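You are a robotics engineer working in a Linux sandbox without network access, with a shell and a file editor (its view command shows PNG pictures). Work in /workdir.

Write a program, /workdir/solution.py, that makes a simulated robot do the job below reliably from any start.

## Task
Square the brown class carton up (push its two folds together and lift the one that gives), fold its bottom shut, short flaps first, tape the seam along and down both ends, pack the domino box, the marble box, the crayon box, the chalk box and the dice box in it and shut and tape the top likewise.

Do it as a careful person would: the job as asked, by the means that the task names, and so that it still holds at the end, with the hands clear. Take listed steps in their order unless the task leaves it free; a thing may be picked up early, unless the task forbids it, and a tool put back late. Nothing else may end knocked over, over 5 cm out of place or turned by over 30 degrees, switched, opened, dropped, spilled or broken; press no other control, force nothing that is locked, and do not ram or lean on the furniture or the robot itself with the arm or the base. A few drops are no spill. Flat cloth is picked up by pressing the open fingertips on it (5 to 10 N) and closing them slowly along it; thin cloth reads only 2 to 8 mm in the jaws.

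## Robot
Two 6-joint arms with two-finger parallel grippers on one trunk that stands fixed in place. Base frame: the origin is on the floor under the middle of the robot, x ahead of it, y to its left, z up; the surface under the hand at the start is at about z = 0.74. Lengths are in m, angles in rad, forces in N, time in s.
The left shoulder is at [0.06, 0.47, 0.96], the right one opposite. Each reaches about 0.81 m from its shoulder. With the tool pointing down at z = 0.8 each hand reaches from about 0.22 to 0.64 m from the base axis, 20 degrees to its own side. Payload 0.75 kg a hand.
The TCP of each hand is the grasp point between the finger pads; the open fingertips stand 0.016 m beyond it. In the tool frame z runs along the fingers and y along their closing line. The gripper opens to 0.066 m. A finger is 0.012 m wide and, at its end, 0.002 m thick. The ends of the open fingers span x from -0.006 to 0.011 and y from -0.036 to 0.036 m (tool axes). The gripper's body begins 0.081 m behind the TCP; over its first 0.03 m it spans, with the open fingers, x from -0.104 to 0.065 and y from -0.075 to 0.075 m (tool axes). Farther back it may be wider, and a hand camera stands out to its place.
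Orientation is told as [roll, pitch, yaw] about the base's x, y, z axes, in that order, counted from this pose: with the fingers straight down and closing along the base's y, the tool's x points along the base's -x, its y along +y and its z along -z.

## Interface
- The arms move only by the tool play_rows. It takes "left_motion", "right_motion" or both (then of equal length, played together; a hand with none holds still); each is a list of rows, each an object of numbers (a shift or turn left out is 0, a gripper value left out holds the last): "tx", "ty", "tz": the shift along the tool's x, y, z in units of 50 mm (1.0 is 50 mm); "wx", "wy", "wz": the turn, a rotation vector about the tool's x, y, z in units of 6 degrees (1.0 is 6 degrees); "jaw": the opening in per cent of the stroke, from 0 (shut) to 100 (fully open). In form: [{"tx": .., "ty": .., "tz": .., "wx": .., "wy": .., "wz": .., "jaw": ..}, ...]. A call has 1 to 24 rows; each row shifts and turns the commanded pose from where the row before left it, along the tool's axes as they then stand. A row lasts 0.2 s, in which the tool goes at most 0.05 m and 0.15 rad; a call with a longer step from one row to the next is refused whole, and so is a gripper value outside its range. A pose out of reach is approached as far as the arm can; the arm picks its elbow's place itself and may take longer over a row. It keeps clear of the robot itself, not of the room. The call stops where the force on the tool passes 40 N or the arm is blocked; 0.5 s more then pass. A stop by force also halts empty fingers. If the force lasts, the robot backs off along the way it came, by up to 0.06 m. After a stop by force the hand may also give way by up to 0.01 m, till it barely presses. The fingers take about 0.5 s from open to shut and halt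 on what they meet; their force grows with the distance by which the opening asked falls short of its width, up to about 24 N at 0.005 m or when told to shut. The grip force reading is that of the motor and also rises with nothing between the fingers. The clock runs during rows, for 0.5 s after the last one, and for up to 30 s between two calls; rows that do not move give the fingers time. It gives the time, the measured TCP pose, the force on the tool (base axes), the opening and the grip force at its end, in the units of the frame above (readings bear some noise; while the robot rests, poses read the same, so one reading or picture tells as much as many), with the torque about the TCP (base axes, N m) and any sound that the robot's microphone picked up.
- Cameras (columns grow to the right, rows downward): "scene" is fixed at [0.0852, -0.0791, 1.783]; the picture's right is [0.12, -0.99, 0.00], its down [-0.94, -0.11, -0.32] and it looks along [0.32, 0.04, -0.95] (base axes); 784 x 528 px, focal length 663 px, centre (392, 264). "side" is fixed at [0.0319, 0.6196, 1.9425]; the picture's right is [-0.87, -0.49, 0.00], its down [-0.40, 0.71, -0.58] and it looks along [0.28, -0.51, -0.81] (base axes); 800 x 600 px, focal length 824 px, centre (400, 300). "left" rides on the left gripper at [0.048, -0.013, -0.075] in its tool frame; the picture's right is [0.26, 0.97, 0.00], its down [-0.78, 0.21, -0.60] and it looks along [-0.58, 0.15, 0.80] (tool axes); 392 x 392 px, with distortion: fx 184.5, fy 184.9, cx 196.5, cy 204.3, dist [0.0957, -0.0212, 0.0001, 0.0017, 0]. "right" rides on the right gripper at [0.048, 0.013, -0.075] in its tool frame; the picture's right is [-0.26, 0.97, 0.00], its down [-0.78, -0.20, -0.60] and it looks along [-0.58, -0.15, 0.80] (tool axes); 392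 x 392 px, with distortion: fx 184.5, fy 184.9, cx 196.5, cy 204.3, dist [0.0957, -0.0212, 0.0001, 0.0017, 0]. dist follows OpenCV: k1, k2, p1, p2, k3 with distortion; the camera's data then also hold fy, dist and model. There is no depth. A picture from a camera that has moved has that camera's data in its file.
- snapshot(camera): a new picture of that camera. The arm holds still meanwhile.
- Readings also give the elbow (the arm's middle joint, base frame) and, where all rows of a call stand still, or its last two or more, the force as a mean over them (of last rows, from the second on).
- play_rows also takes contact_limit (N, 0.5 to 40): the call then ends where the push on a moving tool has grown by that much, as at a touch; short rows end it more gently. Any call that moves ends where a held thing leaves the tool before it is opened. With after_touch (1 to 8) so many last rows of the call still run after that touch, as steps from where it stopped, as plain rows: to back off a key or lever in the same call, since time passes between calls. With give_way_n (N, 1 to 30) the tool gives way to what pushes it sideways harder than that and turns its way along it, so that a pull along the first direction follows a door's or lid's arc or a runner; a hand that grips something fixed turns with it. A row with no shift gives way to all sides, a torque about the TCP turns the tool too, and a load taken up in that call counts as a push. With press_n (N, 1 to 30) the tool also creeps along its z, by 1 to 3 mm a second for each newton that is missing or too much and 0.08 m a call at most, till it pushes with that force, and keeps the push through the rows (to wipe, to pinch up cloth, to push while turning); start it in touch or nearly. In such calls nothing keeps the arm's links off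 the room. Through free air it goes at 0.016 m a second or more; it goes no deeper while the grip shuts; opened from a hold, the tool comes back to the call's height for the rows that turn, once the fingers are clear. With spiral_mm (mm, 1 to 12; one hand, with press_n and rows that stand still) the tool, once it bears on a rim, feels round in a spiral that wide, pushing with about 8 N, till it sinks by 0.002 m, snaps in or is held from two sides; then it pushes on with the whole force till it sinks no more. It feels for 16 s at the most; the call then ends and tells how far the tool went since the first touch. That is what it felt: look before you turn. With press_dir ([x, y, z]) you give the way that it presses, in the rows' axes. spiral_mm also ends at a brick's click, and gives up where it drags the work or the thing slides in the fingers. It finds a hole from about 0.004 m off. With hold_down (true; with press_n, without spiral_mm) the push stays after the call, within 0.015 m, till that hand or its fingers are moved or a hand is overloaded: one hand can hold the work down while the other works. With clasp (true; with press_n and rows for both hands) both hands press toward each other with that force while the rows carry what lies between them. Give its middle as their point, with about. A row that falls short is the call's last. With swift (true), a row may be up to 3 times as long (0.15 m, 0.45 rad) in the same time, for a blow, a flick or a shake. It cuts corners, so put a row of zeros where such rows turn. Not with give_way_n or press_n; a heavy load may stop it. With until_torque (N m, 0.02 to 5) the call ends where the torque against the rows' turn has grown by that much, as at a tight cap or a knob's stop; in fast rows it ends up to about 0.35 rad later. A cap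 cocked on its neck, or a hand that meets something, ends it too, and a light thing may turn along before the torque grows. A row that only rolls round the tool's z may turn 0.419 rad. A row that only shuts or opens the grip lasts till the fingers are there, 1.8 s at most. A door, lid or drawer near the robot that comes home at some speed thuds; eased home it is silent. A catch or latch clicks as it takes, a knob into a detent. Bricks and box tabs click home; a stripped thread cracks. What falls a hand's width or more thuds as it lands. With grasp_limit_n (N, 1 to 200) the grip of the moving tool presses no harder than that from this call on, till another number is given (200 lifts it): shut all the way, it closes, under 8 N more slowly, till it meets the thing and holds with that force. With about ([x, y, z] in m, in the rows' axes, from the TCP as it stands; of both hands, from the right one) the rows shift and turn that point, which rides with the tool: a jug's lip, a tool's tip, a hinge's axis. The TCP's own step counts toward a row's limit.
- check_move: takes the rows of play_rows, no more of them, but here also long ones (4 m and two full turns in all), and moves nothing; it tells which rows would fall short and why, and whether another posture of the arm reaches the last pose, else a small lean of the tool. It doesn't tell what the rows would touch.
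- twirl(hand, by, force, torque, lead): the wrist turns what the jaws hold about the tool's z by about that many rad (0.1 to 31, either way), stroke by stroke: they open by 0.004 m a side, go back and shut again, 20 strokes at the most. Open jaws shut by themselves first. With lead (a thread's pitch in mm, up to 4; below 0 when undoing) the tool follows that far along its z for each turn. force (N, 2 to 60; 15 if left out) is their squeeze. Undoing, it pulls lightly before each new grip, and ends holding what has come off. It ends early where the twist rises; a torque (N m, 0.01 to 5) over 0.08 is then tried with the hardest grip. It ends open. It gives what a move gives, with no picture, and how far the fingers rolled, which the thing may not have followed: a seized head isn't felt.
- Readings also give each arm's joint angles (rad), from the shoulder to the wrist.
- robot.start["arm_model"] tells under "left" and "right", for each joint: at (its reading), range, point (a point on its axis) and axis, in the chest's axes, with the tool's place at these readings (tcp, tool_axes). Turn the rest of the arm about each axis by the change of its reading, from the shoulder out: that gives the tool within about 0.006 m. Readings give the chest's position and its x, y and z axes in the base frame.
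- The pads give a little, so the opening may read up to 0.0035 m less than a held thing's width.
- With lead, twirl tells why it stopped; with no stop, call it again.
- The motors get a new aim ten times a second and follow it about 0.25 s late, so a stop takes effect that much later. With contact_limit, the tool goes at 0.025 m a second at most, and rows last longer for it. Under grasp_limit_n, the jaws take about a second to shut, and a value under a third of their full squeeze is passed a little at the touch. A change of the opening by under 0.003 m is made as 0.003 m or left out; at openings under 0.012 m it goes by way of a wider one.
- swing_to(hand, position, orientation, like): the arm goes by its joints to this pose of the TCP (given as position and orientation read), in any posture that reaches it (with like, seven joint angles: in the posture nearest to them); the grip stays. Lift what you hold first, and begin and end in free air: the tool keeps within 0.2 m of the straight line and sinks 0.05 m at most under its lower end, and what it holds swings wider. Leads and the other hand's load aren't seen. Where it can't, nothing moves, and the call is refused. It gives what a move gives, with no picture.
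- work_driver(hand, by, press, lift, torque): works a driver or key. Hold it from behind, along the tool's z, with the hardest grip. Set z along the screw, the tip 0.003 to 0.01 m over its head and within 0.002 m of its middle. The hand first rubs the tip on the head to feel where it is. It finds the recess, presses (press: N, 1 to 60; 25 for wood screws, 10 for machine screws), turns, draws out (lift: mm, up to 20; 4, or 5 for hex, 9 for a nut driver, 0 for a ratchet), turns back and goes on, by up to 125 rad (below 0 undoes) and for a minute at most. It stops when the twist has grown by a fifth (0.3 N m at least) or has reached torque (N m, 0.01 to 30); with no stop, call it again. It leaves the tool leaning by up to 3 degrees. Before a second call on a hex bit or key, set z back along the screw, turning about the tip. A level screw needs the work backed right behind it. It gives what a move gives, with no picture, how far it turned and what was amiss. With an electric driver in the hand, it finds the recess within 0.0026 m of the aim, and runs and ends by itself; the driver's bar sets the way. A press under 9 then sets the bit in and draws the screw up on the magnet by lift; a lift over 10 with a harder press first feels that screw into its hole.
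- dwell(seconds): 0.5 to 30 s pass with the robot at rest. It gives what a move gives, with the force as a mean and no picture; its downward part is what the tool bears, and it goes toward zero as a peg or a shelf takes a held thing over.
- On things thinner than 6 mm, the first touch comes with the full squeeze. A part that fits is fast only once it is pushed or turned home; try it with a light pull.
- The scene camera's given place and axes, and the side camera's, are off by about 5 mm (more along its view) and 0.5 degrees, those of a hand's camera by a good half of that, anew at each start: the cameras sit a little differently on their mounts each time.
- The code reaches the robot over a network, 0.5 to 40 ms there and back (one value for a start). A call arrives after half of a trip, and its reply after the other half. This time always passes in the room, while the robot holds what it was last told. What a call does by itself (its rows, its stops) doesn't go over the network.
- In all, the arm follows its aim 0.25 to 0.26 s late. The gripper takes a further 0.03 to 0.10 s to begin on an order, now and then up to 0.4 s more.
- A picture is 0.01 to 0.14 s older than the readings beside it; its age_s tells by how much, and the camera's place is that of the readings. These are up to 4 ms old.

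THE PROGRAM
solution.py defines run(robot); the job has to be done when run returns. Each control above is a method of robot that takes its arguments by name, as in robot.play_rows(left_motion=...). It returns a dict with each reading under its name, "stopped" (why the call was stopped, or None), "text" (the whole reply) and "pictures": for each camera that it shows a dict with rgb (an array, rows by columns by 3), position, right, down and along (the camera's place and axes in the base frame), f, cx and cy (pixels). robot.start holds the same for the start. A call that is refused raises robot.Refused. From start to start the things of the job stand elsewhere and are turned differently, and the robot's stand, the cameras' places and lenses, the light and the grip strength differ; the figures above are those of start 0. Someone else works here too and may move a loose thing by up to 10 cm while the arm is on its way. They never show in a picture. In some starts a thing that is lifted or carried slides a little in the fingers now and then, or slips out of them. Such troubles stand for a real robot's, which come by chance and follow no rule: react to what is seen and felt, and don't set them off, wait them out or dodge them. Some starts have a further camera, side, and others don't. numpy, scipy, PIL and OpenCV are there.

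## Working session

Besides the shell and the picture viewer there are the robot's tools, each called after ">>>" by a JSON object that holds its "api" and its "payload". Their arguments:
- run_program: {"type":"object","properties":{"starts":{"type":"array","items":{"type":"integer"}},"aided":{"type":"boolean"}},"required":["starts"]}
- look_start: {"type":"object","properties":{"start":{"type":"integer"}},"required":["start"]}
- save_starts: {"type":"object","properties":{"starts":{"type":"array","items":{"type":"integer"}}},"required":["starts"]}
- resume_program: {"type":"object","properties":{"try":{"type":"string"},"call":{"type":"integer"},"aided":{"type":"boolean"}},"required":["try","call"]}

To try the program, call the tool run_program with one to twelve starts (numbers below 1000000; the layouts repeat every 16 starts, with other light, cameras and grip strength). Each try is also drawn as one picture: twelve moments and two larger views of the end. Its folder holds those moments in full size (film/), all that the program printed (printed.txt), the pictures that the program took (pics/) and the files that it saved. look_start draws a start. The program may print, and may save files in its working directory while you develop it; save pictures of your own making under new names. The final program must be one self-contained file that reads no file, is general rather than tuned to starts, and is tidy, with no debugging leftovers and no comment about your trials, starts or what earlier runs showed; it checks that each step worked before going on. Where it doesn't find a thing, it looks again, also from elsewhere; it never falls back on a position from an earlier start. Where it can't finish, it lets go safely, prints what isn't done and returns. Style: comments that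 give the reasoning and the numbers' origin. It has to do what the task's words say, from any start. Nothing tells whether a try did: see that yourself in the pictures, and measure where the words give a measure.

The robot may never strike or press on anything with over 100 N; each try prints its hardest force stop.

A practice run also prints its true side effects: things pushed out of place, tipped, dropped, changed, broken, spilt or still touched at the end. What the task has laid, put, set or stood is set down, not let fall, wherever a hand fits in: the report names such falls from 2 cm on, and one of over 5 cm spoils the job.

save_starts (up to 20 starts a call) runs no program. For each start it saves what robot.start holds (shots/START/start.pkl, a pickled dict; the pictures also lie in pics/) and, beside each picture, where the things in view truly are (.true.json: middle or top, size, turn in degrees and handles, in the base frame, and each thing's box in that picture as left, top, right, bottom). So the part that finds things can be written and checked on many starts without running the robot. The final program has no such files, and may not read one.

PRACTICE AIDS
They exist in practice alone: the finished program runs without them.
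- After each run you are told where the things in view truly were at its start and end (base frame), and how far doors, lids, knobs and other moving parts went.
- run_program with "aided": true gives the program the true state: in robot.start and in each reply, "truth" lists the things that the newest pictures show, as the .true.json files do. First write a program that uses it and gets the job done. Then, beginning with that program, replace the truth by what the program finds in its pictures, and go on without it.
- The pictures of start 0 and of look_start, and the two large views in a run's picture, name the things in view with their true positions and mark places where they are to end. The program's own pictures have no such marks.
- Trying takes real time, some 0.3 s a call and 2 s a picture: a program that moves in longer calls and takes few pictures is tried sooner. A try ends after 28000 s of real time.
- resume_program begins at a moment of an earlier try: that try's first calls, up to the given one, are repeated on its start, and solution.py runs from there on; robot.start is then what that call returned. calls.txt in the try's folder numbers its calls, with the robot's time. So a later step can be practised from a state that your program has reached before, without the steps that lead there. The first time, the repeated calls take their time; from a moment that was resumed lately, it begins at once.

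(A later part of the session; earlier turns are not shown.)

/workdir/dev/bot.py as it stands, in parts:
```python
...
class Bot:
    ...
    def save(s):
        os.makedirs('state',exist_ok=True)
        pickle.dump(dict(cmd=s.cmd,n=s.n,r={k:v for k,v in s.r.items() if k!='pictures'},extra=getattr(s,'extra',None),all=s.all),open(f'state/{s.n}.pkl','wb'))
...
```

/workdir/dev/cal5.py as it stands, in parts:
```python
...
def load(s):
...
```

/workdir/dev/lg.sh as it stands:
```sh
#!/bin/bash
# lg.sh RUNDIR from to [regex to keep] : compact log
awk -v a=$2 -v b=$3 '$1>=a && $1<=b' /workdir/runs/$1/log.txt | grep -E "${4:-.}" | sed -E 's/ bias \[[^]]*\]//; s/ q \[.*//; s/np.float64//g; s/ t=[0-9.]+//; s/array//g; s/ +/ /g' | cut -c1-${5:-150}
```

```bash
cd /workdir; dev/lg.sh 110_start5 1110 1143 "fit|truth|room|~ r|bench" 110 | tail -14; cd runs/110_start5/shots; python3 - <<'E'
from PIL import Image
ims=[Image.open(f'{n}_scene.jpg').crop((300,150,700,450)) for n in (1129,1171)]
m=Image.new('RGB',(800,300)); [m.paste(i,(400*k,0)) for k,i in enumerate(ims)]; m.resize((1200,450)).save('/workdir/v/m.png')
E
cd /workdir; for s in 3 8 14 15; do grep -A1 "nothing under the left" runs/110_start$s/log.txt | grep "== snag" | cut -c1-80; done; grep -A1 "slid from under" runs/110_start10/log.txt | grep "== snag" | cut -c1-80
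```

```text
1125 ~ r at [ 0.42 -0.225 0.887] miss [ 6 4 20] rot [ 1 -2 0] F [ 1 0 -2] w 0.0331
1126 ~ r at [ 0.43 -0.228 0.986] miss [ 1 -2 10] rot [0 0 0] F [ 0 1 -2] w 0.0331
1128 ~ r at [ 0.215 -0.62 1.114] miss [5 0 6] rot [-1 1 1] F [ 0 -2 0] w 0.0661
1129 fit C(0.368,-0.162 y-45.8 c90 L68 R68 N-9 F-11) 0.823 0.014
1129 bench C(0.370,-0.162 y-47.0 c90 L0 R0 N0 F0) 0.025
1129 room 0.019 0.017
1130 ~ r at [ 0.351 -0.194 0.978] miss [3 3 2] rot [1 1 1] F [-2 -1 -1] w 0.0661
1131 ~ r at [ 0.35 -0.166 0.931] miss [-4 -2 -5] rot [0 1 0] F [0 0 1] w 0.0661
1132 ~ r at [ 0.347 -0.167 0.927] miss [-1 -1 -1] rot [0 0 0] F [1 0 1] w 0.0661
1133 ~ r at [ 0.345 -0.156 0.9 ] miss [-3 -1 -2] rot [0 0 0] F [1 0 2] w 0.0661
1134 ~ r at [ 0.343 -0.154 0.899] miss [-1 -2 0] rot [0 0 0] F [-1 0 0] w 0.0661
1135 ~ r at [ 0.338 -0.149 0.837] miss [ 4 -8 1] rot [ 0 -1 0] F [-4 1 5] w 0.0650
1136 ~ r at [ 0.338 -0.151 0.836] miss [ 4 -6 2] rot [ 0 -1 -1] F [-1 4 4] w 0.0653
1137 ~ r at [ 0.34 -0.155 0.834] miss [ 2 -2 4] rot [ 0 0 -1] F [-1 5 1] w 0.0653
1897 == snag t=2879 C(0.357,-0.214 y-30.0 c92 L86 R74 N-8 F14) l miss [ 7  4 23]
1027 == snag t=1736 C(0.360,-0.221 y-29.5 c92 L85 R70 N-8 F11) l miss [ 5  3 25]
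1142 == snag t=1835 C(0.350,-0.215 y-28.5 c89 L73 R82 N-10 F11) l miss [ 3  2 15
1108 == snag t=1846 C(0.347,-0.225 y-28.1 c92 L87 R65 N-11 F9) l miss [ 4  0 27]
1018 == snag t=1770 C(0.419,-0.180 y-58.6 c90 L90 R90 N-10 F90) l miss [ -1   2 
```

View /workdir/v/m.png

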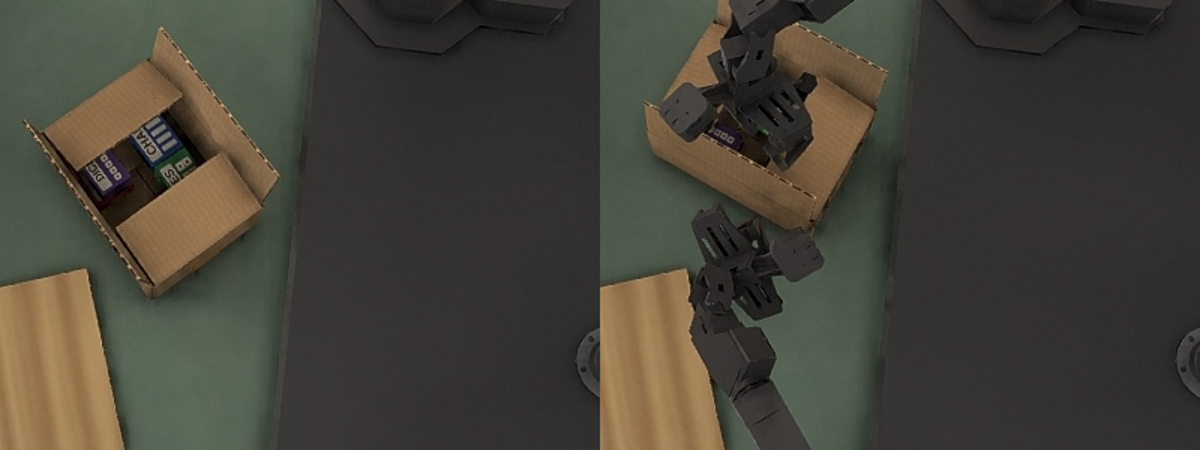

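```bash
cd /workdir; diff <(sed -n '/def crease_far_flap/,/def fold_near_flap/p' dev/src_ctx15/40_job.py) <(sed -n '/def crease_far_flap/,/def fold_near_flap/p' src/40_job.py); sed -n '/def travel/,$p' dev/src_ctx15/10_arms.py; sed -n '/^def inverse/,/^def reach/p' dev/src_ctx15/10_arms.py | tail -12; awk '$1>=1150 && $1<=1158' runs/110_start5/log.txt | sed -E 's/miss.*w [0-9.]+//' | cut -c1-140; n=$(grep -n "#### step 13" runs/100_start1/log.txt | cut -d: -f1); tail -n +$n runs/100_start1/log.txt | grep "~ l" | grep -B3 -A14 -m1 "w 0.04[56]" | sed -E 's/rot.*F/F/' | cut -c1-150
```

```text
2,3c2
<         """A long flap jams on short flaps that have sprung up, so the right hand holds those down until the far flap
<         is over them. That flap is creased in the left hand's grip, since a push would only shove the carton along."""
---
>         """The far flap is creased in the left hand's grip, since a push would only shove the carton along."""
5,7d3
<         self.arrive({'right': span_pose(carton, 0.05)}, {'right': 100}, back=0.03)
<         arms.go('right', span_pose(carton, -0.008), step=0.012)
<         arms.settle('right', rounds=2)
18a15
>         self.carton = carton.folded(90, *ENDS).folded(35, 'far')
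21a19
>         """A long flap jams on short flaps that have sprung up, so the right hand holds those down until it is over them."""
24,25c22,27
<         creased = carton.flaps['far'] > 20
<         if not creased:
---
>         over = carton.flaps['far'] > 45
>         if not over:
>             self.arrive({'right': span_pose(carton, 0.05)}, {'right': 100}, back=0.03)
>             arms.go('right', span_pose(carton, -0.011), step=0.012)
>             arms.settle('right', rounds=2)
>         if carton.flaps['far'] <= 20:
27d28
<             carton.flaps = {**carton.flaps, 'left': 90, 'right': 90, 'far': 35}
34c35,37
<         if not creased:
---
>         if np.linalg.norm(arms.missing('left')) > 0.024:
>             raise Snag('the far flap jams')
>         if not over:
43,45c46,49
<     def see_held(self, side):
<         """See where the carton has got to, now that the left hand holds this flap down."""
<         before, self.carton = self.carton, self.eyes.carton(replace(self.carton, flaps={**self.carton.flaps, side: 90}))
---
>     def see_held(self, *sides):
>         """See where the carton has got to, now that the left hand holds these flaps down. Let go, they would rise to 50."""
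>         before = self.carton
>         self.carton = self.eyes.carton(before.folded(90, *sides)).folded(50, *sides)
    def travel(self, goals, jaws=None, step=0.045):
        """Through free air, joint by joint (which keeps to the joints' ranges), never below the straight line."""
        paths = {}
        for hand, goal in goals.items():
            self.bias[hand] = np.zeros(3), np.eye(3)
            start, end = inverse(hand, self.sent[hand], self.joints(hand)), inverse(hand, goal)
            if end is None:
                raise Snag(f'the {hand} arm does not reach {goal[0].round(2)}')
            paths[hand] = (self.joints(hand) if start is None else start + self.offsets[hand]), end
        count = int(np.ceil(max(np.abs(b - a).max() for a, b in paths.values()) / 0.11)) + 1
        for hand, (start, end) in paths.items():
            paths[hand] = []
            for part in np.arange(1, count + 1) / count:
                pose = forward(hand, start + (end - start) * part)
                raised = shifted(pose, Z * max(0, between(forward(hand, start), goals[hand], part)[0][2] - pose[0][2]))
                paths[hand].append(raised if reach(hand, [raised]) > 0 else pose)
        self.follow(paths, jaws, step)
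        self.aim.update(goals)
    pitch = np.arctan2(np.hypot(d[0], d[1]), d[2]) - ELBOW_SET - np.arccos(
        (UPPER_ARM ** 2 + far ** 2 - FOREARM ** 2) / (2 * UPPER_ARM * far))
    bend = np.pi + ELBOW_SET - np.arccos((UPPER_ARM ** 2 + FOREARM ** 2 - far ** 2) / (2 * UPPER_ARM * FOREARM))
    m = (spin(2, yaw) @ spin(1, pitch + bend - np.pi / 2)).T @ pose[1] @ TOOL_IN_WRIST.T
    both = [np.array([s * yaw, pitch, bend, s * np.arctan2(k * m[1, 0], -k * m[2, 0]),
                      k * np.arccos(np.clip(m[0, 0], -1, 1)), s * np.arctan2(k * m[0, 1], k * m[0, 2])]) for k in (1, -1)]
    if near is None:
        return both[bool(both[0][4] < 0.8 and abs(both[0][3]) + abs(both[0][5]) > 4.4)]
    return min((near_angle(q, near, 2 * np.pi) for q in both), key=lambda q: np.abs(q - near).sum())


def reach(hand, poses, least_bend=0.25):
1150     ~ l t=1969.9 at [ 0.332 -0.066  0.893]  q [ 1.3  0.7  1.7  1.2 -0.8 -1.5]
1151     ~ l t=1970.8 at [ 0.333 -0.066  0.893]  q [ 1.3  0.7  1.7  1.2 -0.8 -1.5]
1152     ~ l t=1972.6 at [ 0.334 -0.065  0.894]  q [ 1.3  0.7  1.7  1.2 -0.8 -1.5]
1153     ~ l t=1973.9 at [ 0.277 -0.029  0.895]  q [ 1.4  0.6  1.9  1.3 -0.9 -1.5]
1154     ~ l t=1976.2 at [ 0.323 -0.083  0.896]  q [ 1.2  0.5  1.7  1.1 -0.2 -1.8]
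1156     ~ l t=1979.7 at [ 0.398 -0.003  0.952]  q [ 0.7  0.6  1.3  0.9  1.  -2.2]
1157     ~ l t=1980.9 at [ 0.394 -0.046  0.923]  q [ 0.8  0.7  1.2  0.9  0.9 -2.2]
1158     ~ l t=1981.7 at [ 0.395 -0.048  0.924]  q [ 0.8  0.7  1.2  0.9  0.9 -2.2]
839     ~ l t=1482.6 at [ 0.337 -0.072  0.884] miss [-4  0 -4] F [ 3 -1  4] w 0.0025 q [ 1.4  0.8  1.5 -1.8  1.   1.2]
842     ~ l t=1489.3 at [ 0.345 -0.064  0.895] miss [-2  2  0] F [ 2 -4  6] w 0.0025 q [ 1.3  0.7  1.6 -1.8  0.8  1.4]
843     ~ l t=1490.2 at [ 0.344 -0.065  0.896] miss [1 1 0] F [-4  3 10] w 0.0025 q [ 1.3  0.7  1.6 -1.8  0.8  1.4]
844     ~ l t=1492.5 at [ 0.344 -0.064  0.894] miss [1 0 1] F [1 0 0] w 0.0465 q [ 1.3  0.7  1.6 -1.8  0.8  1.4]
845     ~ l t=1493.8 at [ 0.289 -0.031  0.895] miss [-2 -2 24] F [ 1 -3 -2] w 0.0465 q [ 1.4  0.6  1.8 -1.7  0.8  1.4]
847     ~ l t=1501.8 at [ 0.409 -0.007  0.954] miss [-2  0 11] F [0 0 1] w 0.0000 q [ 0.7  0.6  1.2  0.8  1.  -2.2]
848     ~ l t=1503.0 at [ 0.396 -0.046  0.916] miss [ 2 -5  9] F [-4  2  1] w 0.0000 q [ 0.8  0.7  1.2  0.9  0.9 -2.2]
849     ~ l t=1503.7 at [ 0.399 -0.05   0.92 ] miss [-1 -1  4] F [-1  2  1] w 0.0000 q [ 0.8  0.7  1.2  0.9  0.9 -2.2]
850     ~ l t=1504.4 at [ 0.4   -0.051  0.922] miss [-2  0  2] F [-2  3  0] w 0.0000 q [ 0.8  0.7  1.2  0.9  0.9 -2.2]
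851     ~ l t=1505.3 at [ 0.394 -0.065  0.913] miss [ 1 -1 -2] F [-3  2  1] w 0.0000 q [ 0.8  0.7  1.1  0.9  0.9 -2.2]
852     ~ l t=1506.5 at [ 0.384 -0.077  0.907] miss [-2  0 -4] F [0 2 1] w 0.0000 q [ 0.8  0.8  1.1  0.9  0.9 -2.2]
853     ~ l t=1507.6 at [ 0.381 -0.084  0.899] miss [-7 -2 -8] F [0 3 4] w 0.0000 q [ 0.9  0.8  1.1  0.9  0.8 -2.2]
854     ~ l t=1508.9 at [ 0.372 -0.092  0.886] miss [-6  0 -9] F [2 3 8] w 0.0000 q [ 0.9  0.8  1.1  0.9  0.8 -2.2]
856     ~ l t=1511.8 at [ 0.369 -0.094  0.873] miss [-4  1 -5] F [ 4 -4  9] w 0.0000 q [ 0.9  0.8  1.2  1.   0.8 -2.3]
857     ~ l t=1512.5 at [ 0.368 -0.095  0.869] miss [ -4   0 -11] F [ 5 -3 14] w 0.0000 q [ 0.9  0.8  1.2  1.   0.8 -2.3]
858     ~ l t=1513.2 at [ 0.364 -0.094  0.87 ] miss [  0   0 -12] F [ 2  1 13] w 0.0000 q [ 0.9  0.8  1.2  0.9  0.8 -2.2]
871     ~ l t=1533.9 at [ 0.359 -0.092  0.875] miss [ 7 -2 30] F [-1 -2  1] w 0.0000 q [ 0.9  0.8  1.1  0.8  0.9 -2.1]
872     ~ l t=1535.0 at [ 0.369 -0.09   0.89 ] miss [-3 -4 14] F [ 2 -2 -2] w 0.0000 q [ 0.9  0.8  1.1  0.8  0.9 -2.1]
```

```bash
cd /workdir; dev/lg.sh 110_start5 750 800 . 130 | grep -v "~ . at.*w 0.066" | head -30; ls runs/110_start5/shots | awk -F_ '$1>750 && $1<860' | grep jpg | tr '\n' ' '; sed -n '/def box_in/,/^$/p' src/32_eyes.py
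```

```text
750 ~ l at [ 0.409 -0.041 0.909] miss [ 8 5 -10] rot [0 1 1] F [ 0 -1 0] w 0.0035
750 ~ r at [ 0.34 -0.303 0.901] miss [ 0 -3 -2] rot [-1 0 0] F [3 2 3] w 0.0035
751 ~ l at [ 0.402 -0.049 0.907] miss [ 1 -1 1] rot [ 1 -2 -1] F [-1 -1 6] w 0.0026
751 ~ r at [ 0.35 -0.294 0.906] miss [4 1 1] rot [0 0 0] F [-2 0 4] w 0.0026
752 ~ l at [ 0.403 -0.049 0.908] miss [ 0 -1 0] rot [0 0 0] F [-1 -1 2] w 0.0026
752 ~ r at [ 0.354 -0.292 0.906] miss [ 0 -1 1] rot [0 0 0] F [-2 1 0] w 0.0026
753 ~ l at [ 0.404 -0.048 0.908] miss [-1 0 0] rot [0 0 0] F [-4 6 9] w 0.0026
753 ~ r at [ 0.355 -0.292 0.906] miss [-1 0 0] rot [0 0 0] F [ 1 -2 0] w 0.0026
754 ~ l at [ 0.402 -0.046 0.897] miss [ 0 -2 11] rot [-1 -1 0] F [0 1 1] w 0.0658
754 ~ r at [ 0.355 -0.29 0.907] miss [-1 -2 0] rot [0 0 0] F [0 1 0] w 0.0658
755 ~ l at [ 0.397 -0.036 0.947] miss [ 1 -3 31] rot [-2 -2 0] F [-1 0 -2] w 0.0658
755 ~ r at [ 0.35 -0.293 0.974] miss [ 2 -2 6] rot [ 0 -1 0] F [ 1 0 -1] w 0.0658
756 ~ l at [0.376 0. 1.01 ] miss [-2 2 20] rot [-1 -1 0] F [ 3 -2 0] w 0.0658
756 ~ r at [ 0.342 -0.306 1.042] miss [ 4 -4 7] rot [0 0 0] F [-1 0 0] w 0.0658
757 ~ l at [0.224 0.546 1.12 ] miss [-4 4 0] rot [0 0 0] F [2 0 2] w 0.0658
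757 ~ r at [ 0.217 -0.617 1.113] miss [ 3 -3 7] rot [-2 0 0] F [ 0 0 -1] w 0.0658
758 fit C(0.370,-0.161 y-46.1 c90 L0 R-2 N-9 F-11) 0.980 0.009
758 bench C(0.370,-0.162 y-47.0 c90 L0 R0 N0 F0) 0.025
758 room 0.019 0.008
758 box domino [ 0.433 0.15 22. ] 0.098
758 box marble [ 0.55 0.224 19.5 ] 0.190
758 box crayon [ 0.608 0.063 19. ] 0.443
758 box chalk [ 0.466 0.064 20. ] 0.311
758 box dice [ 0.576 0.143 24. ] 0.330
758 hand over domino (1 25 -1 0) 0.034 [0.295 0.1 0.776] 60 0.021
759 ~ l at [0.465 0.163 0.914] miss [ 2 -3 10] rot [-1 -1 0] F [-4 2 -2] w 0.0658
760 ~ l at [0.467 0.16 0.841] miss [0 0 3] rot [ 0 -1 0] F [0 0 1] w 0.0658
761 ~ l at [0.468 0.16 0.838] miss [-1 0 6] rot [0 0 0] F [ 2 -2 0] w 0.0658
762 ~ l at [0.465 0.161 0.835] miss [ 2 -2 8] rot [-1 -1 0] F [ 3 -2 -1] w 0.0658
763 box domino [ 0.432 0.152 23.5 ] 0.288
0758_scene.jpg 0763_left.jpg 0786_right.jpg 0787_scene.jpg 0794_scene.jpg 0799_right.jpg 0800_scene.jpg 0807_scene.jpg 0813_right.jpg 0814_scene.jpg 0821_scene.jpg 0827_right.jpg 0828_scene.jpg 0835_scene.jpg 0841_right.jpg 0842_scene.jpg 0849_scene.jpg 0854_left.jpg     def box_in(views, name, floor, where, near=None):
        """The box whose foot is at the height floor(place), at a place that where(place) allows. Its label is white."""
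        size = BOXES[name]
```

```bash
cd /workdir; dev/lg.sh 110_start5 763 856 "box|hand over|SNAG|!!" 120 | head -30; sed -n '/def box_in/,/def gun_in/p' src/32_eyes.py; python3 - <<'E'
import pickle
for n in (758,786,794,849):
    d=pickle.load(open(f'runs/110_start5/shots/{n:04d}.pkl','rb'))
    print(n,[(t['name'],t.get('top') or t.get('centre'),t.get('yaw'),t.get('tilt')) for t in d['truth'] if 'domino' in t['name']])
E
python3 dev/mont.py 3 400 runs/110_start5/shots/{0786_right,0799_right,0841_right}.jpg
```

```text
763 box domino [ 0.432 0.152 23.5 ] 0.288
768 at box [-0.002 0.003 -0.007] [ 0.5 -0.3 1.9]
786 box domino [ 0.232 0.121 62. ] 0.347
786 SNAG pack the domino box the domino box is not where it was take:2160 < pack:2218
794 box domino [0.175 0.087 6. ] 0.071
794 box marble [ 0.55 0.224 19. ] 0.193
794 box crayon [ 0.608 0.063 19. ] 0.446
794 box chalk [ 0.466 0.064 20. ] 0.308
794 box dice [ 0.576 0.143 24. ] 0.335
799 box domino [ 0.233 0.12 61. ] 0.333
799 SNAG pack the domino box the domino box is not where it was take:2160 < pack:2218
807 box domino [0.178 0.087 8.5 ] 0.069
807 box marble [ 0.55 0.224 19. ] 0.191
807 box crayon [ 0.608 0.063 18.5 ] 0.446
807 box chalk [ 0.466 0.064 20. ] 0.310
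807 box dice [ 0.576 0.144 24. ] 0.334
813 box domino [ 0.232 0.12 61. ] 0.341
813 SNAG pack the domino box the domino box is not where it was take:2160 < pack:2218
821 box domino [0.177 0.086 7. ] 0.071
821 box marble [ 0.55 0.224 19. ] 0.191
821 box crayon [ 0.608 0.063 19. ] 0.446
821 box chalk [ 0.466 0.064 20. ] 0.309
821 box dice [ 0.576 0.144 24. ] 0.335
827 box domino [ 0.233 0.119 61. ] 0.342
827 SNAG pack the domino box the domino box is not where it was take:2160 < pack:2218
835 box domino [0.174 0.087 6.5 ] 0.070
835 box marble [ 0.55 0.224 19.5 ] 0.192
835 box crayon [ 0.608 0.063 19. ] 0.445
835 box chalk [ 0.466 0.064 20. ] 0.307
835 box dice [ 0.576 0.143 24. ] 0.330
    def box_in(views, name, floor, where, near=None):
        """The box whose foot is at the height floor(place), at a place that where(place) allows. Its label is white."""
        size = BOXES[name]

        def box(values):
            return Block(level(values) + Z * (floor(level(values)) + size[2]), values[2], *size)

        spots = [spot for view in views for spot in view.blobs(name, near.top[2] if near else TABLE + size[2]) if where(spot)]
        starts = [(*spot[:2], yaw) for spot in spots for yaw in range(0, 180, 20)] + ([(*near.top[:2], near.yaw)] if near else [])
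        sights = [(view, view.colour(name) + 0.4 * view.white() - 0.6 * view.colour('card', 'table')) for view in views]
        values, share = match(sights, lambda v: box(v).shape(), starts, (0.008, 0.008, 8))
        note('box', name, values, share)
        return box(values) if share > 0.1 else None

    @staticmethod
    def board_in(views, boxes, blank):
        """The board is brown as the carton is, and the boxes stand on it."""
        def board(values):
            return Block(level(values) + Z * (TABLE + BOARD[2]), values[2], *BOARD)

        sights = [(view, (view.colour('card') + view.mask([box.shape()[0] for box in boxes])).clip(0, 1) * (1 - view.mask(blank.shape()))
                   - view.colour('table')) for view in views]
        middle = np.mean([box.top for box in boxes], axis=0)
        values, share = match(sights, lambda v: board(v).shape(), [(*middle[:2], yaw) for yaw in range(0, 180, 15)], (0.015, 0.015, 6))
        note('board', values, share)
        return board(values) if share > 0.6 else None

    def goods(self, blank):
        def find(views):
            found = {name: self.box_in(views, name, lambda place: TABLE + BOARD[2], lambda place: 0.2 < place[0] < 0.8 and -0.2 < place[1] < 0.7)
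                     for name in BOXES}
            found['board'] = all(found.values()) and self.board_in(views, list(found.values()), blank)
            return found if all(found.values()) else None

        return self.search('one of the boxes', find, 'left', np.array([0.48, 0.2, TABLE]))
758 [('domino box', [0.436, 0.153, 0.767], -156.0, 0)]
786 [('domino box', [0.24, 0.118, 0.758], -120.0, 0)]
794 [('domino box', [0.24, 0.118, 0.758], -120.0, 0)]
849 [('domino box', [0.24, 0.118, 0.758], -120.0, 0)]
```

View /workdir/v/m.png

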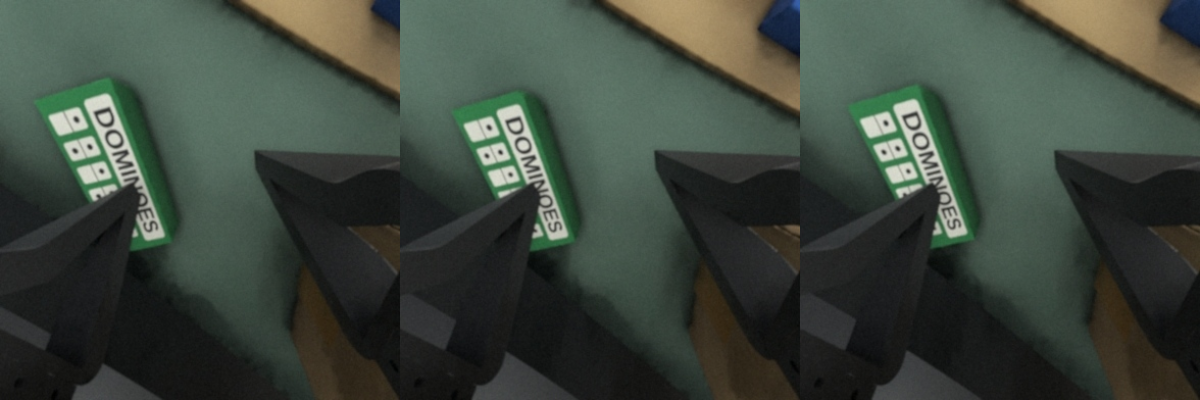

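```bash
cd /workdir; sed -n '/^class Eyes/,/def box_in/p' src/32_eyes.py | grep -v "^$" | head -150; sed -n '/def gun_in/,$p' src/32_eyes.py
```

```text
class Eyes:
    """Finds the things of the job by laying their outlines over the pictures. What is grey, as the arms are, counts
    neither for nor against a thing, so that it may be partly hidden."""
    def __init__(self, arms, things):
        self.arms, self.things = arms, things
        self.fixed, self.mounts, self.gains = None, {}, {}       # the scene camera's pose, the hand cameras', and their balance
        self.latest = None, None
    def view(self, camera='scene'):
        if camera == 'scene' and self.latest[0] is self.arms.reply:
            return self.latest[1]       # nothing has been done since
        picture = self.arms.call('snapshot', camera=camera)['pictures'][camera]
        pose = np.array(picture['position']), frame(np.array(picture['along']), np.array(picture['right']))
        if camera in HANDS:
            position, axes = self.arms.read_pose(camera)
            mount = self.mounts.setdefault(camera, ((pose[0] - position) @ axes, axes.T @ pose[1]))
            pose = compose(self.arms.pose(camera), mount)
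        view = View(picture, self.fixed if self.fixed and camera == 'scene' else pose, self.gains.get(camera))
        self.gains[camera], self.latest = view.gains, (self.arms.reply if camera == 'scene' else None, view)
        return view
    def tour(self, hand, postures):
        """Views from these postures, the nearest first, with the joints as they were."""
        postures, shots = list(postures), []
        while postures:
            postures.sort(key=lambda q: np.abs(q - self.arms.joints(hand)).max())
            self.arms.travel({hand: forward(hand, postures.pop(0))}, {hand: 100})
            shots.append((self.view(hand), self.arms.joints(hand)))
        self.arms.travel({hand: PARKED[hand]})
        return shots
    def search(self, what, find, hand, near, above=0.88):
        """find(views) gives a thing or None. The scene camera is asked first, and then the hand looks from two sides."""
        views = [self.view()]
        found = find(views)
        if found is None and hand:
            found = find(views + [view for view, _ in self.tour(hand, viewpoints(hand, near, 3, above))])
        if found is None:
            raise Snag(f'{what} is not to be seen')
        return found
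    def calibrate(self):
        """The joints' readings are off by up to 7 degrees, which puts the tape gun's roller 3 cm from where it is read.
        The offsets do not change, and eight views of the flat carton from each hand give them to about 0.3 degrees."""
        for _ in range(3):
            blank = self.blank()
            shots = {hand: self.tour(hand, viewpoints(hand, blank.at(WIDTH / 2), 8)) for hand in HANDS}
            if np.linalg.norm(self.blank().footprint() - blank.footprint(), axis=1).max() > 0.008:
                continue        # it has been moved meanwhile
            blank, fixed, offsets, mounts, miss = calibrate(blank, self.view(), shots, self.mounts)
            note('calibrated', blank, miss, *[np.degrees(offsets[hand]) for hand in HANDS], *[mounts[hand][0] * 1000 for hand in HANDS])
            if miss < 1:
                self.fixed, self.mounts, self.latest = fixed, mounts, (None, None)
                for hand in HANDS:
                    self.arms.offsets[hand] += offsets[hand]
                return
        raise Snag('the cameras and the arms do not agree')
    def blank(self):
        def find(views):
            starts = itertools.product(np.arange(0.28, 0.58, 0.05), np.arange(-0.4, 0.05, 0.05), range(-130, -49, 16))
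            values, share = match([(view, view.colour('card') - view.colour('table')) for view in views],
                                  lambda v: Blank(level(v), v[2]).shape(), starts, (0.02, 0.02, 6))
            note('blank', values, share)
            return Blank(level(values), values[2]) if share > 0.8 else None
        return self.search('the flat carton', find, 'right', np.array([0.42, -0.25, TABLE]))
    def card(self, view):
        """The evidence for the carton. The board and the reel are brown too, and count for nothing, as do the boxes."""
        brown = [solid for name in ('board', 'reel') if name in self.things for solid in self.things[name].shape()]
        card, boxes = view.colour('card'), cv2.dilate(cv2.erode(view.colour(*BOXES), np.ones((2, 2))), np.ones((21, 21)))
        other = 0.5 * (1 - card) * (1 - boxes) * (view.value > 0.42)
        return card * (1 - view.mask(brown) if brown else 1) - np.maximum(view.colour('table'), other)
    def fits(self, views, thing, share):
        misfit = min(view.misfit(self.card(view), thing.shape()) for view in views)
        note('fit', thing, share, misfit)
        return thing if share > 0.45 and misfit < 0.1 else None
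    def tube_in(self, views, guess):
        def tube(values):
            return Blank(level(values), values[2], max(values[3], 1))
        starts = [(*guess.middle[:2] + (x, y), guess.yaw + yaw, corner) for x in SEARCH for y in SEARCH for yaw in (-20, 0, 20) for corner in (5, 45)]
        values, share = match([(view, self.card(view)) for view in views], lambda v: tube(v).shape(), starts, (0.015, 0.015, 6, 8))
        return self.fits(views, tube(values), share)
    def tube(self, guess):
        return self.search('the opened carton', lambda views: self.tube_in(views, guess), 'right', guess.at(0.05), 0.96)
    def carton_in(self, views, guess):
        """First the walls are placed, then each flap is tried at all angles. Its free edge shows even in front of card."""
        def carton(values):
            return Carton(level(values), values[2], guess.rim, values[3], dict(zip(guess.flaps, values[4:])))
        def bonus(values):
            """In pixels; a flap that is 20 degrees from where it is expected costs about two rows of them."""
            tried = carton(values)
            return sum(4 * view.trace(tried.edge(wall, FLAP)) for view in views for wall in tried.flaps) - 12 * np.abs(values[4:] - flaps).sum()
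        sights, flaps = [(view, self.card(view)) for view in views], np.array(list(guess.flaps.values()), float)
        starts = [(*guess.middle[:2] + (x, y), guess.yaw + yaw, guess.corner) for x in SEARCH for y in SEARCH for yaw in range(-75, 76, 25)]
        values, _ = match(sights, lambda v: carton([*v, *flaps]).shape(), starts, (0.015, 0.015, 6, 8))
        values, picks, folded = np.append(values, flaps), np.eye(8)[4:], guess.flaps['far'] > 20
        # Folded flaps lie within the outline, where they are hard to see. They are known by touch instead.
        for _ in range(0 if folded else 2):
            starts = [values + pick * (angle - values @ pick) for pick in picks for angle in range(-40, 111, 10)]
            values, share = match(sights, lambda v: carton(v).shape(), [values] + starts, (0.004, 0.004, 2, 3, 6, 6, 6, 6), bonus)
        if folded or guess.rim == RIM_ON_BOTTOM:
            # Long flaps that are down, above or below, keep the corners square, and with less left open the fit is closer.
            rest = [90, *values[4:]]
            place, share = match(sights, lambda v: carton([*v, *rest]).shape(), [values[:3]], (0.004, 0.004, 2))
            values = [*place, *rest]
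        return self.fits(views, carton(values), share)
    def carton(self, guess):
        hand = 'right' if all(self.arms.aim[each] is PARKED[each] for each in HANDS) else None
        return self.search('the carton', lambda views: self.carton_in(views, guess), hand, guess.at(0), guess.rim + FLAP + 0.04)
    @staticmethod
    def gun_in(views, near=None):
        """Its handle and hub are blue as the chalk box is, but it is on the right."""
        height = TABLE + GUN_THICK / 2
        def gun(values):
            return Gun(level(values) + Z * height, values[2], side)
        spots = [spot for view in views for spot in view.blobs('chalk', height) if 0.15 < spot[0] < 0.85 and -0.95 < spot[1] < -0.28]
        starts = [(*(spot - back * way(yaw))[:2], yaw) for spot in spots for yaw in range(-180, 180, 15) for back in (0, 0.13)]
        sights = [(view, view.colour('chalk') - view.colour('table', 'card')) for view in views]
        starts += [(*near.handle[:2], near.yaw)] if near else []
        for side, colour in (1, 'chalk'), (-1, 'chalk'), (0, 'tape'):
            reels = [(view, view.colour(colour) - view.colour('table')) for view in views]
            values, share = match(sights, lambda v: gun(v).shape()[:1], starts, (0.01, 0.01, 6),
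                                  lambda v: sum(view.cover(evidence, gun(v).shape()[1:])[0] for view, evidence in reels))
            note('gun', side, values, share, share and max(np.divide(*view.cover(evidence > 0, gun(values).shape()[1:])) for view, evidence in reels))
            if share > 0.6 and max(np.divide(*view.cover(evidence > 0, gun(values).shape()[1:])) for view, evidence in reels) > 0.3:
                return gun(values)
        return None
    def gun(self):
        return self.search('the tape gun', self.gun_in, 'right', np.array([0.42, -0.54, TABLE]))
    @staticmethod
    def box_in(views, name, floor, where, near=None):
    def gun_in(views, near=None):
        """Its handle and hub are blue as the chalk box is, but it is on the right."""
        height = TABLE + GUN_THICK / 2

        def gun(values):
            return Gun(level(values) + Z * height, values[2], side)

        spots = [spot for view in views for spot in view.blobs('chalk', height) if 0.15 < spot[0] < 0.85 and -0.95 < spot[1] < -0.28]
        starts = [(*(spot - back * way(yaw))[:2], yaw) for spot in spots for yaw in range(-180, 180, 15) for back in (0, 0.13)]
        sights = [(view, view.colour('chalk') - view.colour('table', 'card')) for view in views]
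        starts += [(*near.handle[:2], near.yaw)] if near else []
        for side, colour in (1, 'chalk'), (-1, 'chalk'), (0, 'tape'):
            reels = [(view, view.colour(colour) - view.colour('table')) for view in views]
            values, share = match(sights, lambda v: gun(v).shape()[:1], starts, (0.01, 0.01, 6),
                                  lambda v: sum(view.cover(evidence, gun(v).shape()[1:])[0] for view, evidence in reels))
            note('gun', side, values, share, share and max(np.divide(*view.cover(evidence > 0, gun(values).shape()[1:])) for view, evidence in reels))
            if share > 0.6 and max(np.divide(*view.cover(evidence > 0, gun(values).shape()[1:])) for view, evidence in reels) > 0.3:
                return gun(values)
        return None

    def gun(self):
        return self.search('the tape gun', self.gun_in, 'right', np.array([0.42, -0.54, TABLE]))

    @staticmethod
    def box_in(views, name, floor, where, near=None):
        """The box whose foot is at the height floor(place), at a place that where(place) allows. Its label is white."""
        size = BOXES[name]

        def box(values):
            return Block(level(values) + Z * (floor(level(values)) + size[2]), values[2], *size)

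        spots = [spot for view in views for spot in view.blobs(name, near.top[2] if near else TABLE + size[2]) if where(spot)]
        starts = [(*spot[:2], yaw) for spot in spots for yaw in range(0, 180, 20)] + ([(*near.top[:2], near.yaw)] if near else [])
        sights = [(view, view.colour(name) + 0.4 * view.white() - 0.6 * view.colour('card', 'table')) for view in views]
        values, share = match(sights, lambda v: box(v).shape(), starts, (0.008, 0.008, 8))
        note('box', name, values, share)
        return box(values) if share > 0.1 else None

    @staticmethod
    def board_in(views, boxes, blank):
        """The board is brown as the carton is, and the boxes stand on it."""
        def board(values):
            return Block(level(values) + Z * (TABLE + BOARD[2]), values[2], *BOARD)

        sights = [(view, (view.colour('card') + view.mask([box.shape()[0] for box in boxes])).clip(0, 1) * (1 - view.mask(blank.shape()))
                   - view.colour('table')) for view in views]
        middle = np.mean([box.top for box in boxes], axis=0)
        values, share = match(sights, lambda v: board(v).shape(), [(*middle[:2], yaw) for yaw in range(0, 180, 15)], (0.015, 0.015, 6))
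        note('board', values, share)
        return board(values) if share > 0.6 else None

    def goods(self, blank):
        def find(views):
            found = {name: self.box_in(views, name, lambda place: TABLE + BOARD[2], lambda place: 0.2 < place[0] < 0.8 and -0.2 < place[1] < 0.7)
                     for name in BOXES}
            found['board'] = all(found.values()) and self.board_in(views, list(found.values()), blank)
            return found if all(found.values()) else None

        return self.search('one of the boxes', find, 'left', np.array([0.48, 0.2, TABLE]))
```

```bash
cd /workdir; dev/lg.sh 110_start4 478 514 . 130 | grep -v "top " | cut -c1-130| tail -32; ls runs/110_start4/shots | awk -F_ '$1>490 && $1<515' | grep jpg | tr '\n' ' '
```

```text
489 ~ r at [ 0.503 -0.327 1.175] miss [3 1 6] rot [ 0 -1 0] F [-2 -1 -6] w 0.0218
490 ~ r at [ 0.574 -0.42 1.021] miss [3 1 6] rot [1 0 0] F [-2 1 -5] w 0.0218
491 ~ r at [ 0.576 -0.42 1.018] miss [5 3 7] rot [0 0 0] F [-3 1 -4] w 0.0218
492 !! heard: snap
492 ~ r at [ 0.579 -0.417 1.019] miss [4 1 5] rot [0 0 0] F [-3 0 -1] w 0.0265
493 !! stopped in row 1 (right hand): the held thing left the tool; the commanded pose is now the measured one
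493 ~ r at [ 0.585 -0.421 1.022] miss [ 23 -29 1] rot [0 0 0] F [-1 0 0] w 0.0000
493 SNAG shut the bottom and tape one half of it stopped in row 1 (right hand): the held thing left the tool; the commanded pose i
494 == snag C(0.358,-0.159 y-54.2 c88 L90 R90 N90 F90) l miss [0 0 0] F [-1 -1 1] w 0.0659 r miss [0 0 0] F [-1 0 0] w 0.0000
495 ~ r at [ 0.585 -0.421 1.022] miss [0 0 0] rot [0 0 0] F [ 0 0 -1] w 0.0000
496 ~ r at [ 0.585 -0.421 1.022] miss [0 0 0] rot [0 0 0] F [0 0 0] w 0.0121
497 ~ r at [ 0.58 -0.447 1.052] miss [-1 -1 13] rot [-1 -1 0] F [ 0 0 -1] w 0.0121
498 ~ r at [ 0.582 -0.448 1.101] miss [-2 1 11] rot [ 0 -1 0] F [ 1 0 -1] w 0.0121
499 ~ l at [ 0.3 -0.077 0.951] miss [0 0 0] rot [0 0 0] F [0 0 0] w 0.0659
500 ~ l at [ 0.3 -0.077 0.951] miss [0 0 0] rot [0 0 0] F [-1 1 0] w 0.0659
501 ~ l at [ 0.291 -0.062 0.995] miss [-3 2 7] rot [0 0 0] F [ 0 -4 0] w 0.0659
502 ~ l at [ 0.291 -0.063 1.042] miss [ 0 1 13] rot [-1 -1 0] F [ 0 0 -2] w 0.0659
504 ~ l at [0.225 0.554 1.117] miss [-5 -4 3] rot [1 0 0] F [2 0 1] w 0.0659
504 ~ r at [ 0.222 -0.62 1.118] miss [-2 0 2] rot [-1 1 0] F [1 0 0] w 0.0659
505 fit C(0.359,-0.158 y-53.6 c90 L90 R90 N90 F90) 0.991 0.027
505 gun 1 [ 0.634 -0.609 135. ] 0.486 0.073
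505 gun -1 [ 0.635 -0.619 147.75 ] 0.551 0.639
505 gun 0 [ 0.612 -0.593 135.375] 0.381 0.374
506 ~ r at [ 0.321 -0.54 0.974] miss [ 0 1 -5] rot [0 1 0] F [1 0 0] w 0.0659
508 ~ r at [ 0.425 -0.373 0.93 ] miss [ 0 -3 -1] rot [0 1 0] F [-3 0 1] w 0.0659
510 ~ r at [ 0.308 -0.431 0.936] miss [-2 -1 -1] rot [0 0 0] F [1 0 0] w 0.0659
513 ~ r at [ 0.217 -0.618 1.117] miss [ 3 -2 3] rot [-1 1 0] F [ 0 0 -2] w 0.0659
513 gun 1 [ 0.623 -0.599 129. ] 0.432 0.104
513 gun -1 [ 0.635 -0.616 149.25 ] 0.521 0.795
513 gun 0 [ 0.606 -0.593 142.875] 0.291 0.339
513 SNAG shut the bottom and tape one half of it the tape gun is not to be seen search:1034 < gun:1138 < find_gun:1879 < bring_gun
514 == snag C(0.355,-0.156 y-54.0 c90 Lnan Rnan Nnan Fnan)
0494_scene.jpg 0505_scene.jpg 0507_right.jpg 0509_right.jpg 0511_right.jpg 0514_scene.jpg 
```

```bash
cd /workdir; dev/lg.sh 110_start4 470 492 "!!|seam|SNAG" 100 | tr '\n' ';'; python3 - <<'E'
import pickle
from PIL import Image
d=pickle.load(open('runs/110_start4/shots/0505.pkl','rb'))
print([t for t in d['truth'] if 'gun' in t['name']])
a=Image.open('runs/110_start4/shots/0505_scene.jpg'); b=Image.open('runs/110_start4/shots/0507_right.jpg')
m=Image.new('RGB',(784+392,528)); m.paste(a,(0,0)); m.paste(b,(784,0)); m.save('v/m.png')
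E
sed -n '/^def viewpoints/,/^$/p' src/32_eyes.py; sed -n '/def blobs/,/^$/p;/def cover/,/^$/p' src/32_eyes.py
```

```text
470 !! heard: rip;474 !! heard: rip;476 !! heard: rip;478 !! heard: rip;480 !! heard: rip;483 !! heard: rip;485 !! heard: rip;488 seam 0.011 -0.000;492 !! heard: snap;[]
def viewpoints(hand, target, count, above=0.88):
    """Postures from which the hand's camera sees the target over its fingertips, as unlike each other as can be."""
    sight, eye = frame(np.array([-0.43, -0.15 * MIRROR[hand], 0.8]), X), np.array([0.048, 0.013 * MIRROR[hand], -0.075])
    postures = []
    for tilt, side, roll in itertools.product((10, 25, 40), range(0, 360, 45), range(0, 360, 45)):
        axes = frame(lean(way(side), tilt), way(roll)) @ sight.T
        pose = target - 0.34 * lean(way(side), tilt) - axes @ eye, axes
        hull = hand_points(pose, STROKE)
        if reach(hand, [pose]) > 0.015 and hull[:, 2].min() > above and hull[:, 0].max() < 0.58 and pose[0][0] > 0.25:
            postures.append(inverse(hand, pose))
    chosen = sorted(postures, key=lambda q: np.abs(q - inverse(hand, PARKED[hand])).max())[:1]
    while len(chosen) < min(count, len(postures)):
        # The nearer a joint is to the shoulder, the more it moves the hand.
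        chosen.append(max(postures, key=lambda q: np.linalg.norm((q - chosen) * (2, 2, 2, 1, 1.5, 0.6), axis=1).min()))
    return chosen

    def cover(self, evidence, shape):
        """The sum of the evidence within the shape's outline, and the area of that."""
        window, mask, area = self.stencil(shape)
        return float((evidence[window] * mask).sum()), area

    def blobs(self, colour, z):
        """Where the larger patches of a colour are, if they are at this height."""
        _, _, stats, middles = cv2.connectedComponentsWithStats(np.uint8(cv2.dilate(self.colour(colour), np.ones((3, 3)))))
        return [self.point(middle, z) for middle, area in zip(middles[1:], stats[1:, cv2.CC_STAT_AREA]) if area > 60]
```

View /workdir/v/m.png

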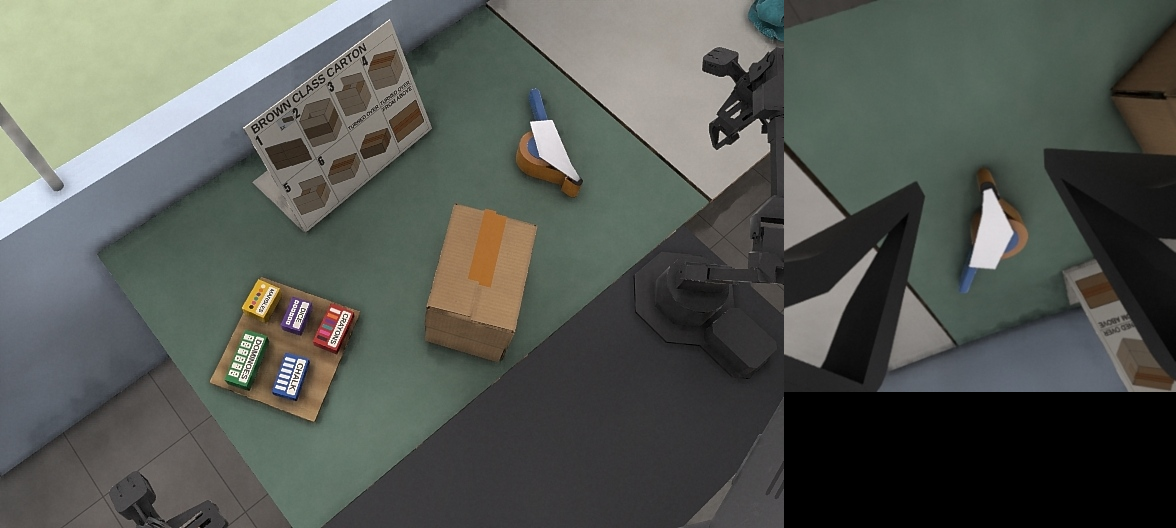

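```bash
cd /workdir; dev/lg.sh 110_start10 786 793 . 140; echo; dev/lg.sh 110_start10 1147 1153 . 140;  grep "^1152 SNAG" runs/110_start10/log.txt | grep -o "grip:.*"; echo; dev/lg.sh 110_start14 858 873 "box (marb)|SNAG|hand over" 140
```

```text
786 ~ l at [0.3 0.123 0.898] miss [-1 -3 16] rot [-2 -1 1] F [ 2 -2 -1] w 0.0542
787 ~ l at [0.298 0.123 0.78 ] miss [ 0 -2 3] rot [-1 0 0] F [ 0 -1 0] w 0.0542
788 ~ l at [0.298 0.122 0.78 ] miss [ 0 -1 3] rot [0 0 0] F [ 1 -1 -1] w 0.0542
789 ~ l at [0.298 0.122 0.78 ] miss [ 0 -1 4] rot [0 0 0] F [ 1 -1 -2] w 0.0542
790 ~ l at [0.298 0.121 0.763] miss [ 0 0 -3] rot [0 0 0] F [-1 2 4] w 0.0542
791 ~ l at [0.299 0.121 0.763] miss [-1 0 0] rot [0 0 0] F [-1 1 8] w 0.0542
792 !! stopped in row 1 (left hand): the force on the tool passed its limit at 40 N (the readings are from after the stop); the commanded po
792 ~ l at [0.298 0.121 0.764] miss [0 0 0] rot [0 0 0] F [ 0 1 -1] w 0.0660
792 SNAG pack the crayon box stopped in row 1 (left hand): the force on the tool passed its limit at 40 N (the readings are from after the s
793 == snag C(0.377,-0.165 y-45.8 c89 L0 Rnan Nnan F-12) l miss [0 0 0] F [ 0 1 -1] w 0.0660

1147 ~ r at [ 0.412 -0.618 1.018] miss [-2 2 1] rot [ 1 0 -1] F [ 0 0 -4] w 0.0218
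1148 ~ r at [ 0.42 -0.632 0.835] miss [-4 3 -1] rot [ 1 0 -1] F [ 0 -1 -2] w 0.0218
1149 ~ r at [ 0.42 -0.637 0.799] miss [-1 1 0] rot [0 0 0] F [ 1 -1 -4] w 0.0218
1150 ~ r at [ 0.416 -0.634 0.759] miss [ 3 -3 2] rot [-1 -1 0] F [-2 1 -1] w 0.0218
1151 ~ r at [ 0.417 -0.634 0.759] miss [-2 0 0] rot [0 0 0] F [-5 2 5] w 0.0218
1152 !! stopped in row 1 (right hand): the force on the tool passed its limit at 40 N (the readings are from after the stop); the commanded 
1152 ~ r at [ 0.419 -0.632 0.76 ] miss [-3 -2 -1] rot [ 0 0 -1] F [1 1 1] w 0.0483
1152 SNAG shut the top and tape one half of it stopped in row 1 (right hand): the force on the tool passed its limit at 40 N (the readings a
1153 == snag C(0.390,-0.161 y-44.3 c90 L90 R90 N90 F90) l miss [0 0 0] F [-1 2 4] w 0.0660 r miss [0 0 0] F [1 1 1] w 0.0483
grip:278 < let_go:285 < put_gun_back:1971 < tape_half:1988

872 box marble [ 0.274 0.046 90. ] 0.386
872 SNAG pack the marble box the marble box is not where it was take:2160 < pack:2218
```

```bash
cd /workdir; dev/lg.sh 110_start17 56 200 "push|SNAG|fit|down|slide|blank|snag" 120 | awk '{k=$2; if(k=="push"){n++; if(n%3!=0) next} print}' | head -44; ls runs/110_start17/shots | grep jpg | tail -12 | tr '\n' ' '
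```

```text
63 fit B(0.440,-0.117 y-88.0 c12) 0.959 0.019
74 down [0.418 0.02 0.763] [-4.9 5.8 6.8] [ 0.451 -0.433 0.763] [-3.2 -0.9 7.4]
81 push (-4.092 9.500 -0.002 0.762) (0.642 -1.700 -0.003 0.773)
84 push (-2.676 7.500 -0.002 0.762) (-0.081 -1.600 -0.004 0.772)
87 push (-0.866 10.500 -0.002 0.762) (-0.263 -0.300 -0.003 0.775)
90 push (4.825 4.900 -0.002 0.761) (0.802 0.800 -0.003 0.773)
93 push (3.459 7.700 -0.002 0.762) (4.145 4.600 -0.011 0.773)
94 SNAG square the carton up the folds were not felt between the hands square:1509
95 == snag B(0.434,-0.112 y-87.7 c2) l miss [ 1 1 -8] F [-1 -5 4] w 0.0000 r miss [-1 13 0] F [-2 -3 4] w 0.0660
105 fit B(0.438,-0.113 y-87.2 c12) 0.961 0.017
114 down [0.414 0.026 0.762] [-7.2 9.7 11.3] [ 0.452 -0.432 0.763] [-2.2 -1. 6.9]
120 push (-10.891 14.200 0.000 0.762) (0.948 -0.200 -0.001 0.775)
123 push (-8.578 10.300 -0.001 0.762) (1.351 0.400 -0.004 0.773)
126 push (-5.848 12.200 -0.002 0.762) (0.403 1.800 -0.002 0.773)
129 push (0.223 3.800 -0.001 0.762) (0.070 0.600 -0.002 0.772)
132 push (1.479 3.600 -0.001 0.762) (3.129 3.900 -0.009 0.772)
134 SNAG square the carton up the folds were not felt between the hands square:1509
135 == snag B(0.428,-0.107 y-86.0 c2) l miss [ 0 1 -2] F [ 1 -3 4] w 0.0000 r miss [ 0 1 -1] F [-2 -1 1] w 0.0660
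145 fit B(0.431,-0.108 y-85.8 c9) 0.970 0.015
145 blank [ 0.429 -0.113 -86. ] 0.997
145 slide B(0.429,-0.113 y-86.0 c0) B(0.440,-0.110 y-85.0 c0) 0.019 0.025
155 down [0.417 0.026 0.762] [-3.8 6.4 6.3] [ 0.45 -0.429 0.763] [-2.6 -0.4 5.5]
160 push (-7.629 9.300 0.000 0.762) (0.084 -1.900 -0.001 0.765)
163 push (-6.213 9.500 -0.001 0.763) (1.265 -1.700 -0.003 0.766)
166 push (-4.768 10.200 -0.001 0.762) (6.354 -0.900 -0.020 0.765)
200 fit B(0.408,-0.118 y-100.8 c36) 0.986 0.003
200 fit B(0.408,-0.118 y-100.8 c36) 0.986 0.003
200 SNAG stand the carton up there is no room to stand the carton up roomiest:606 < stand_up:1588
0200_scene.jpg 0201_scene.jpg 0203_scene.jpg 0204_scene.jpg 0206_scene.jpg 0207_scene.jpg 0209_scene.jpg 0210_scene.jpg 0212_scene.jpg 0213_scene.jpg 0215_scene.jpg 0216_scene.jpg 
```

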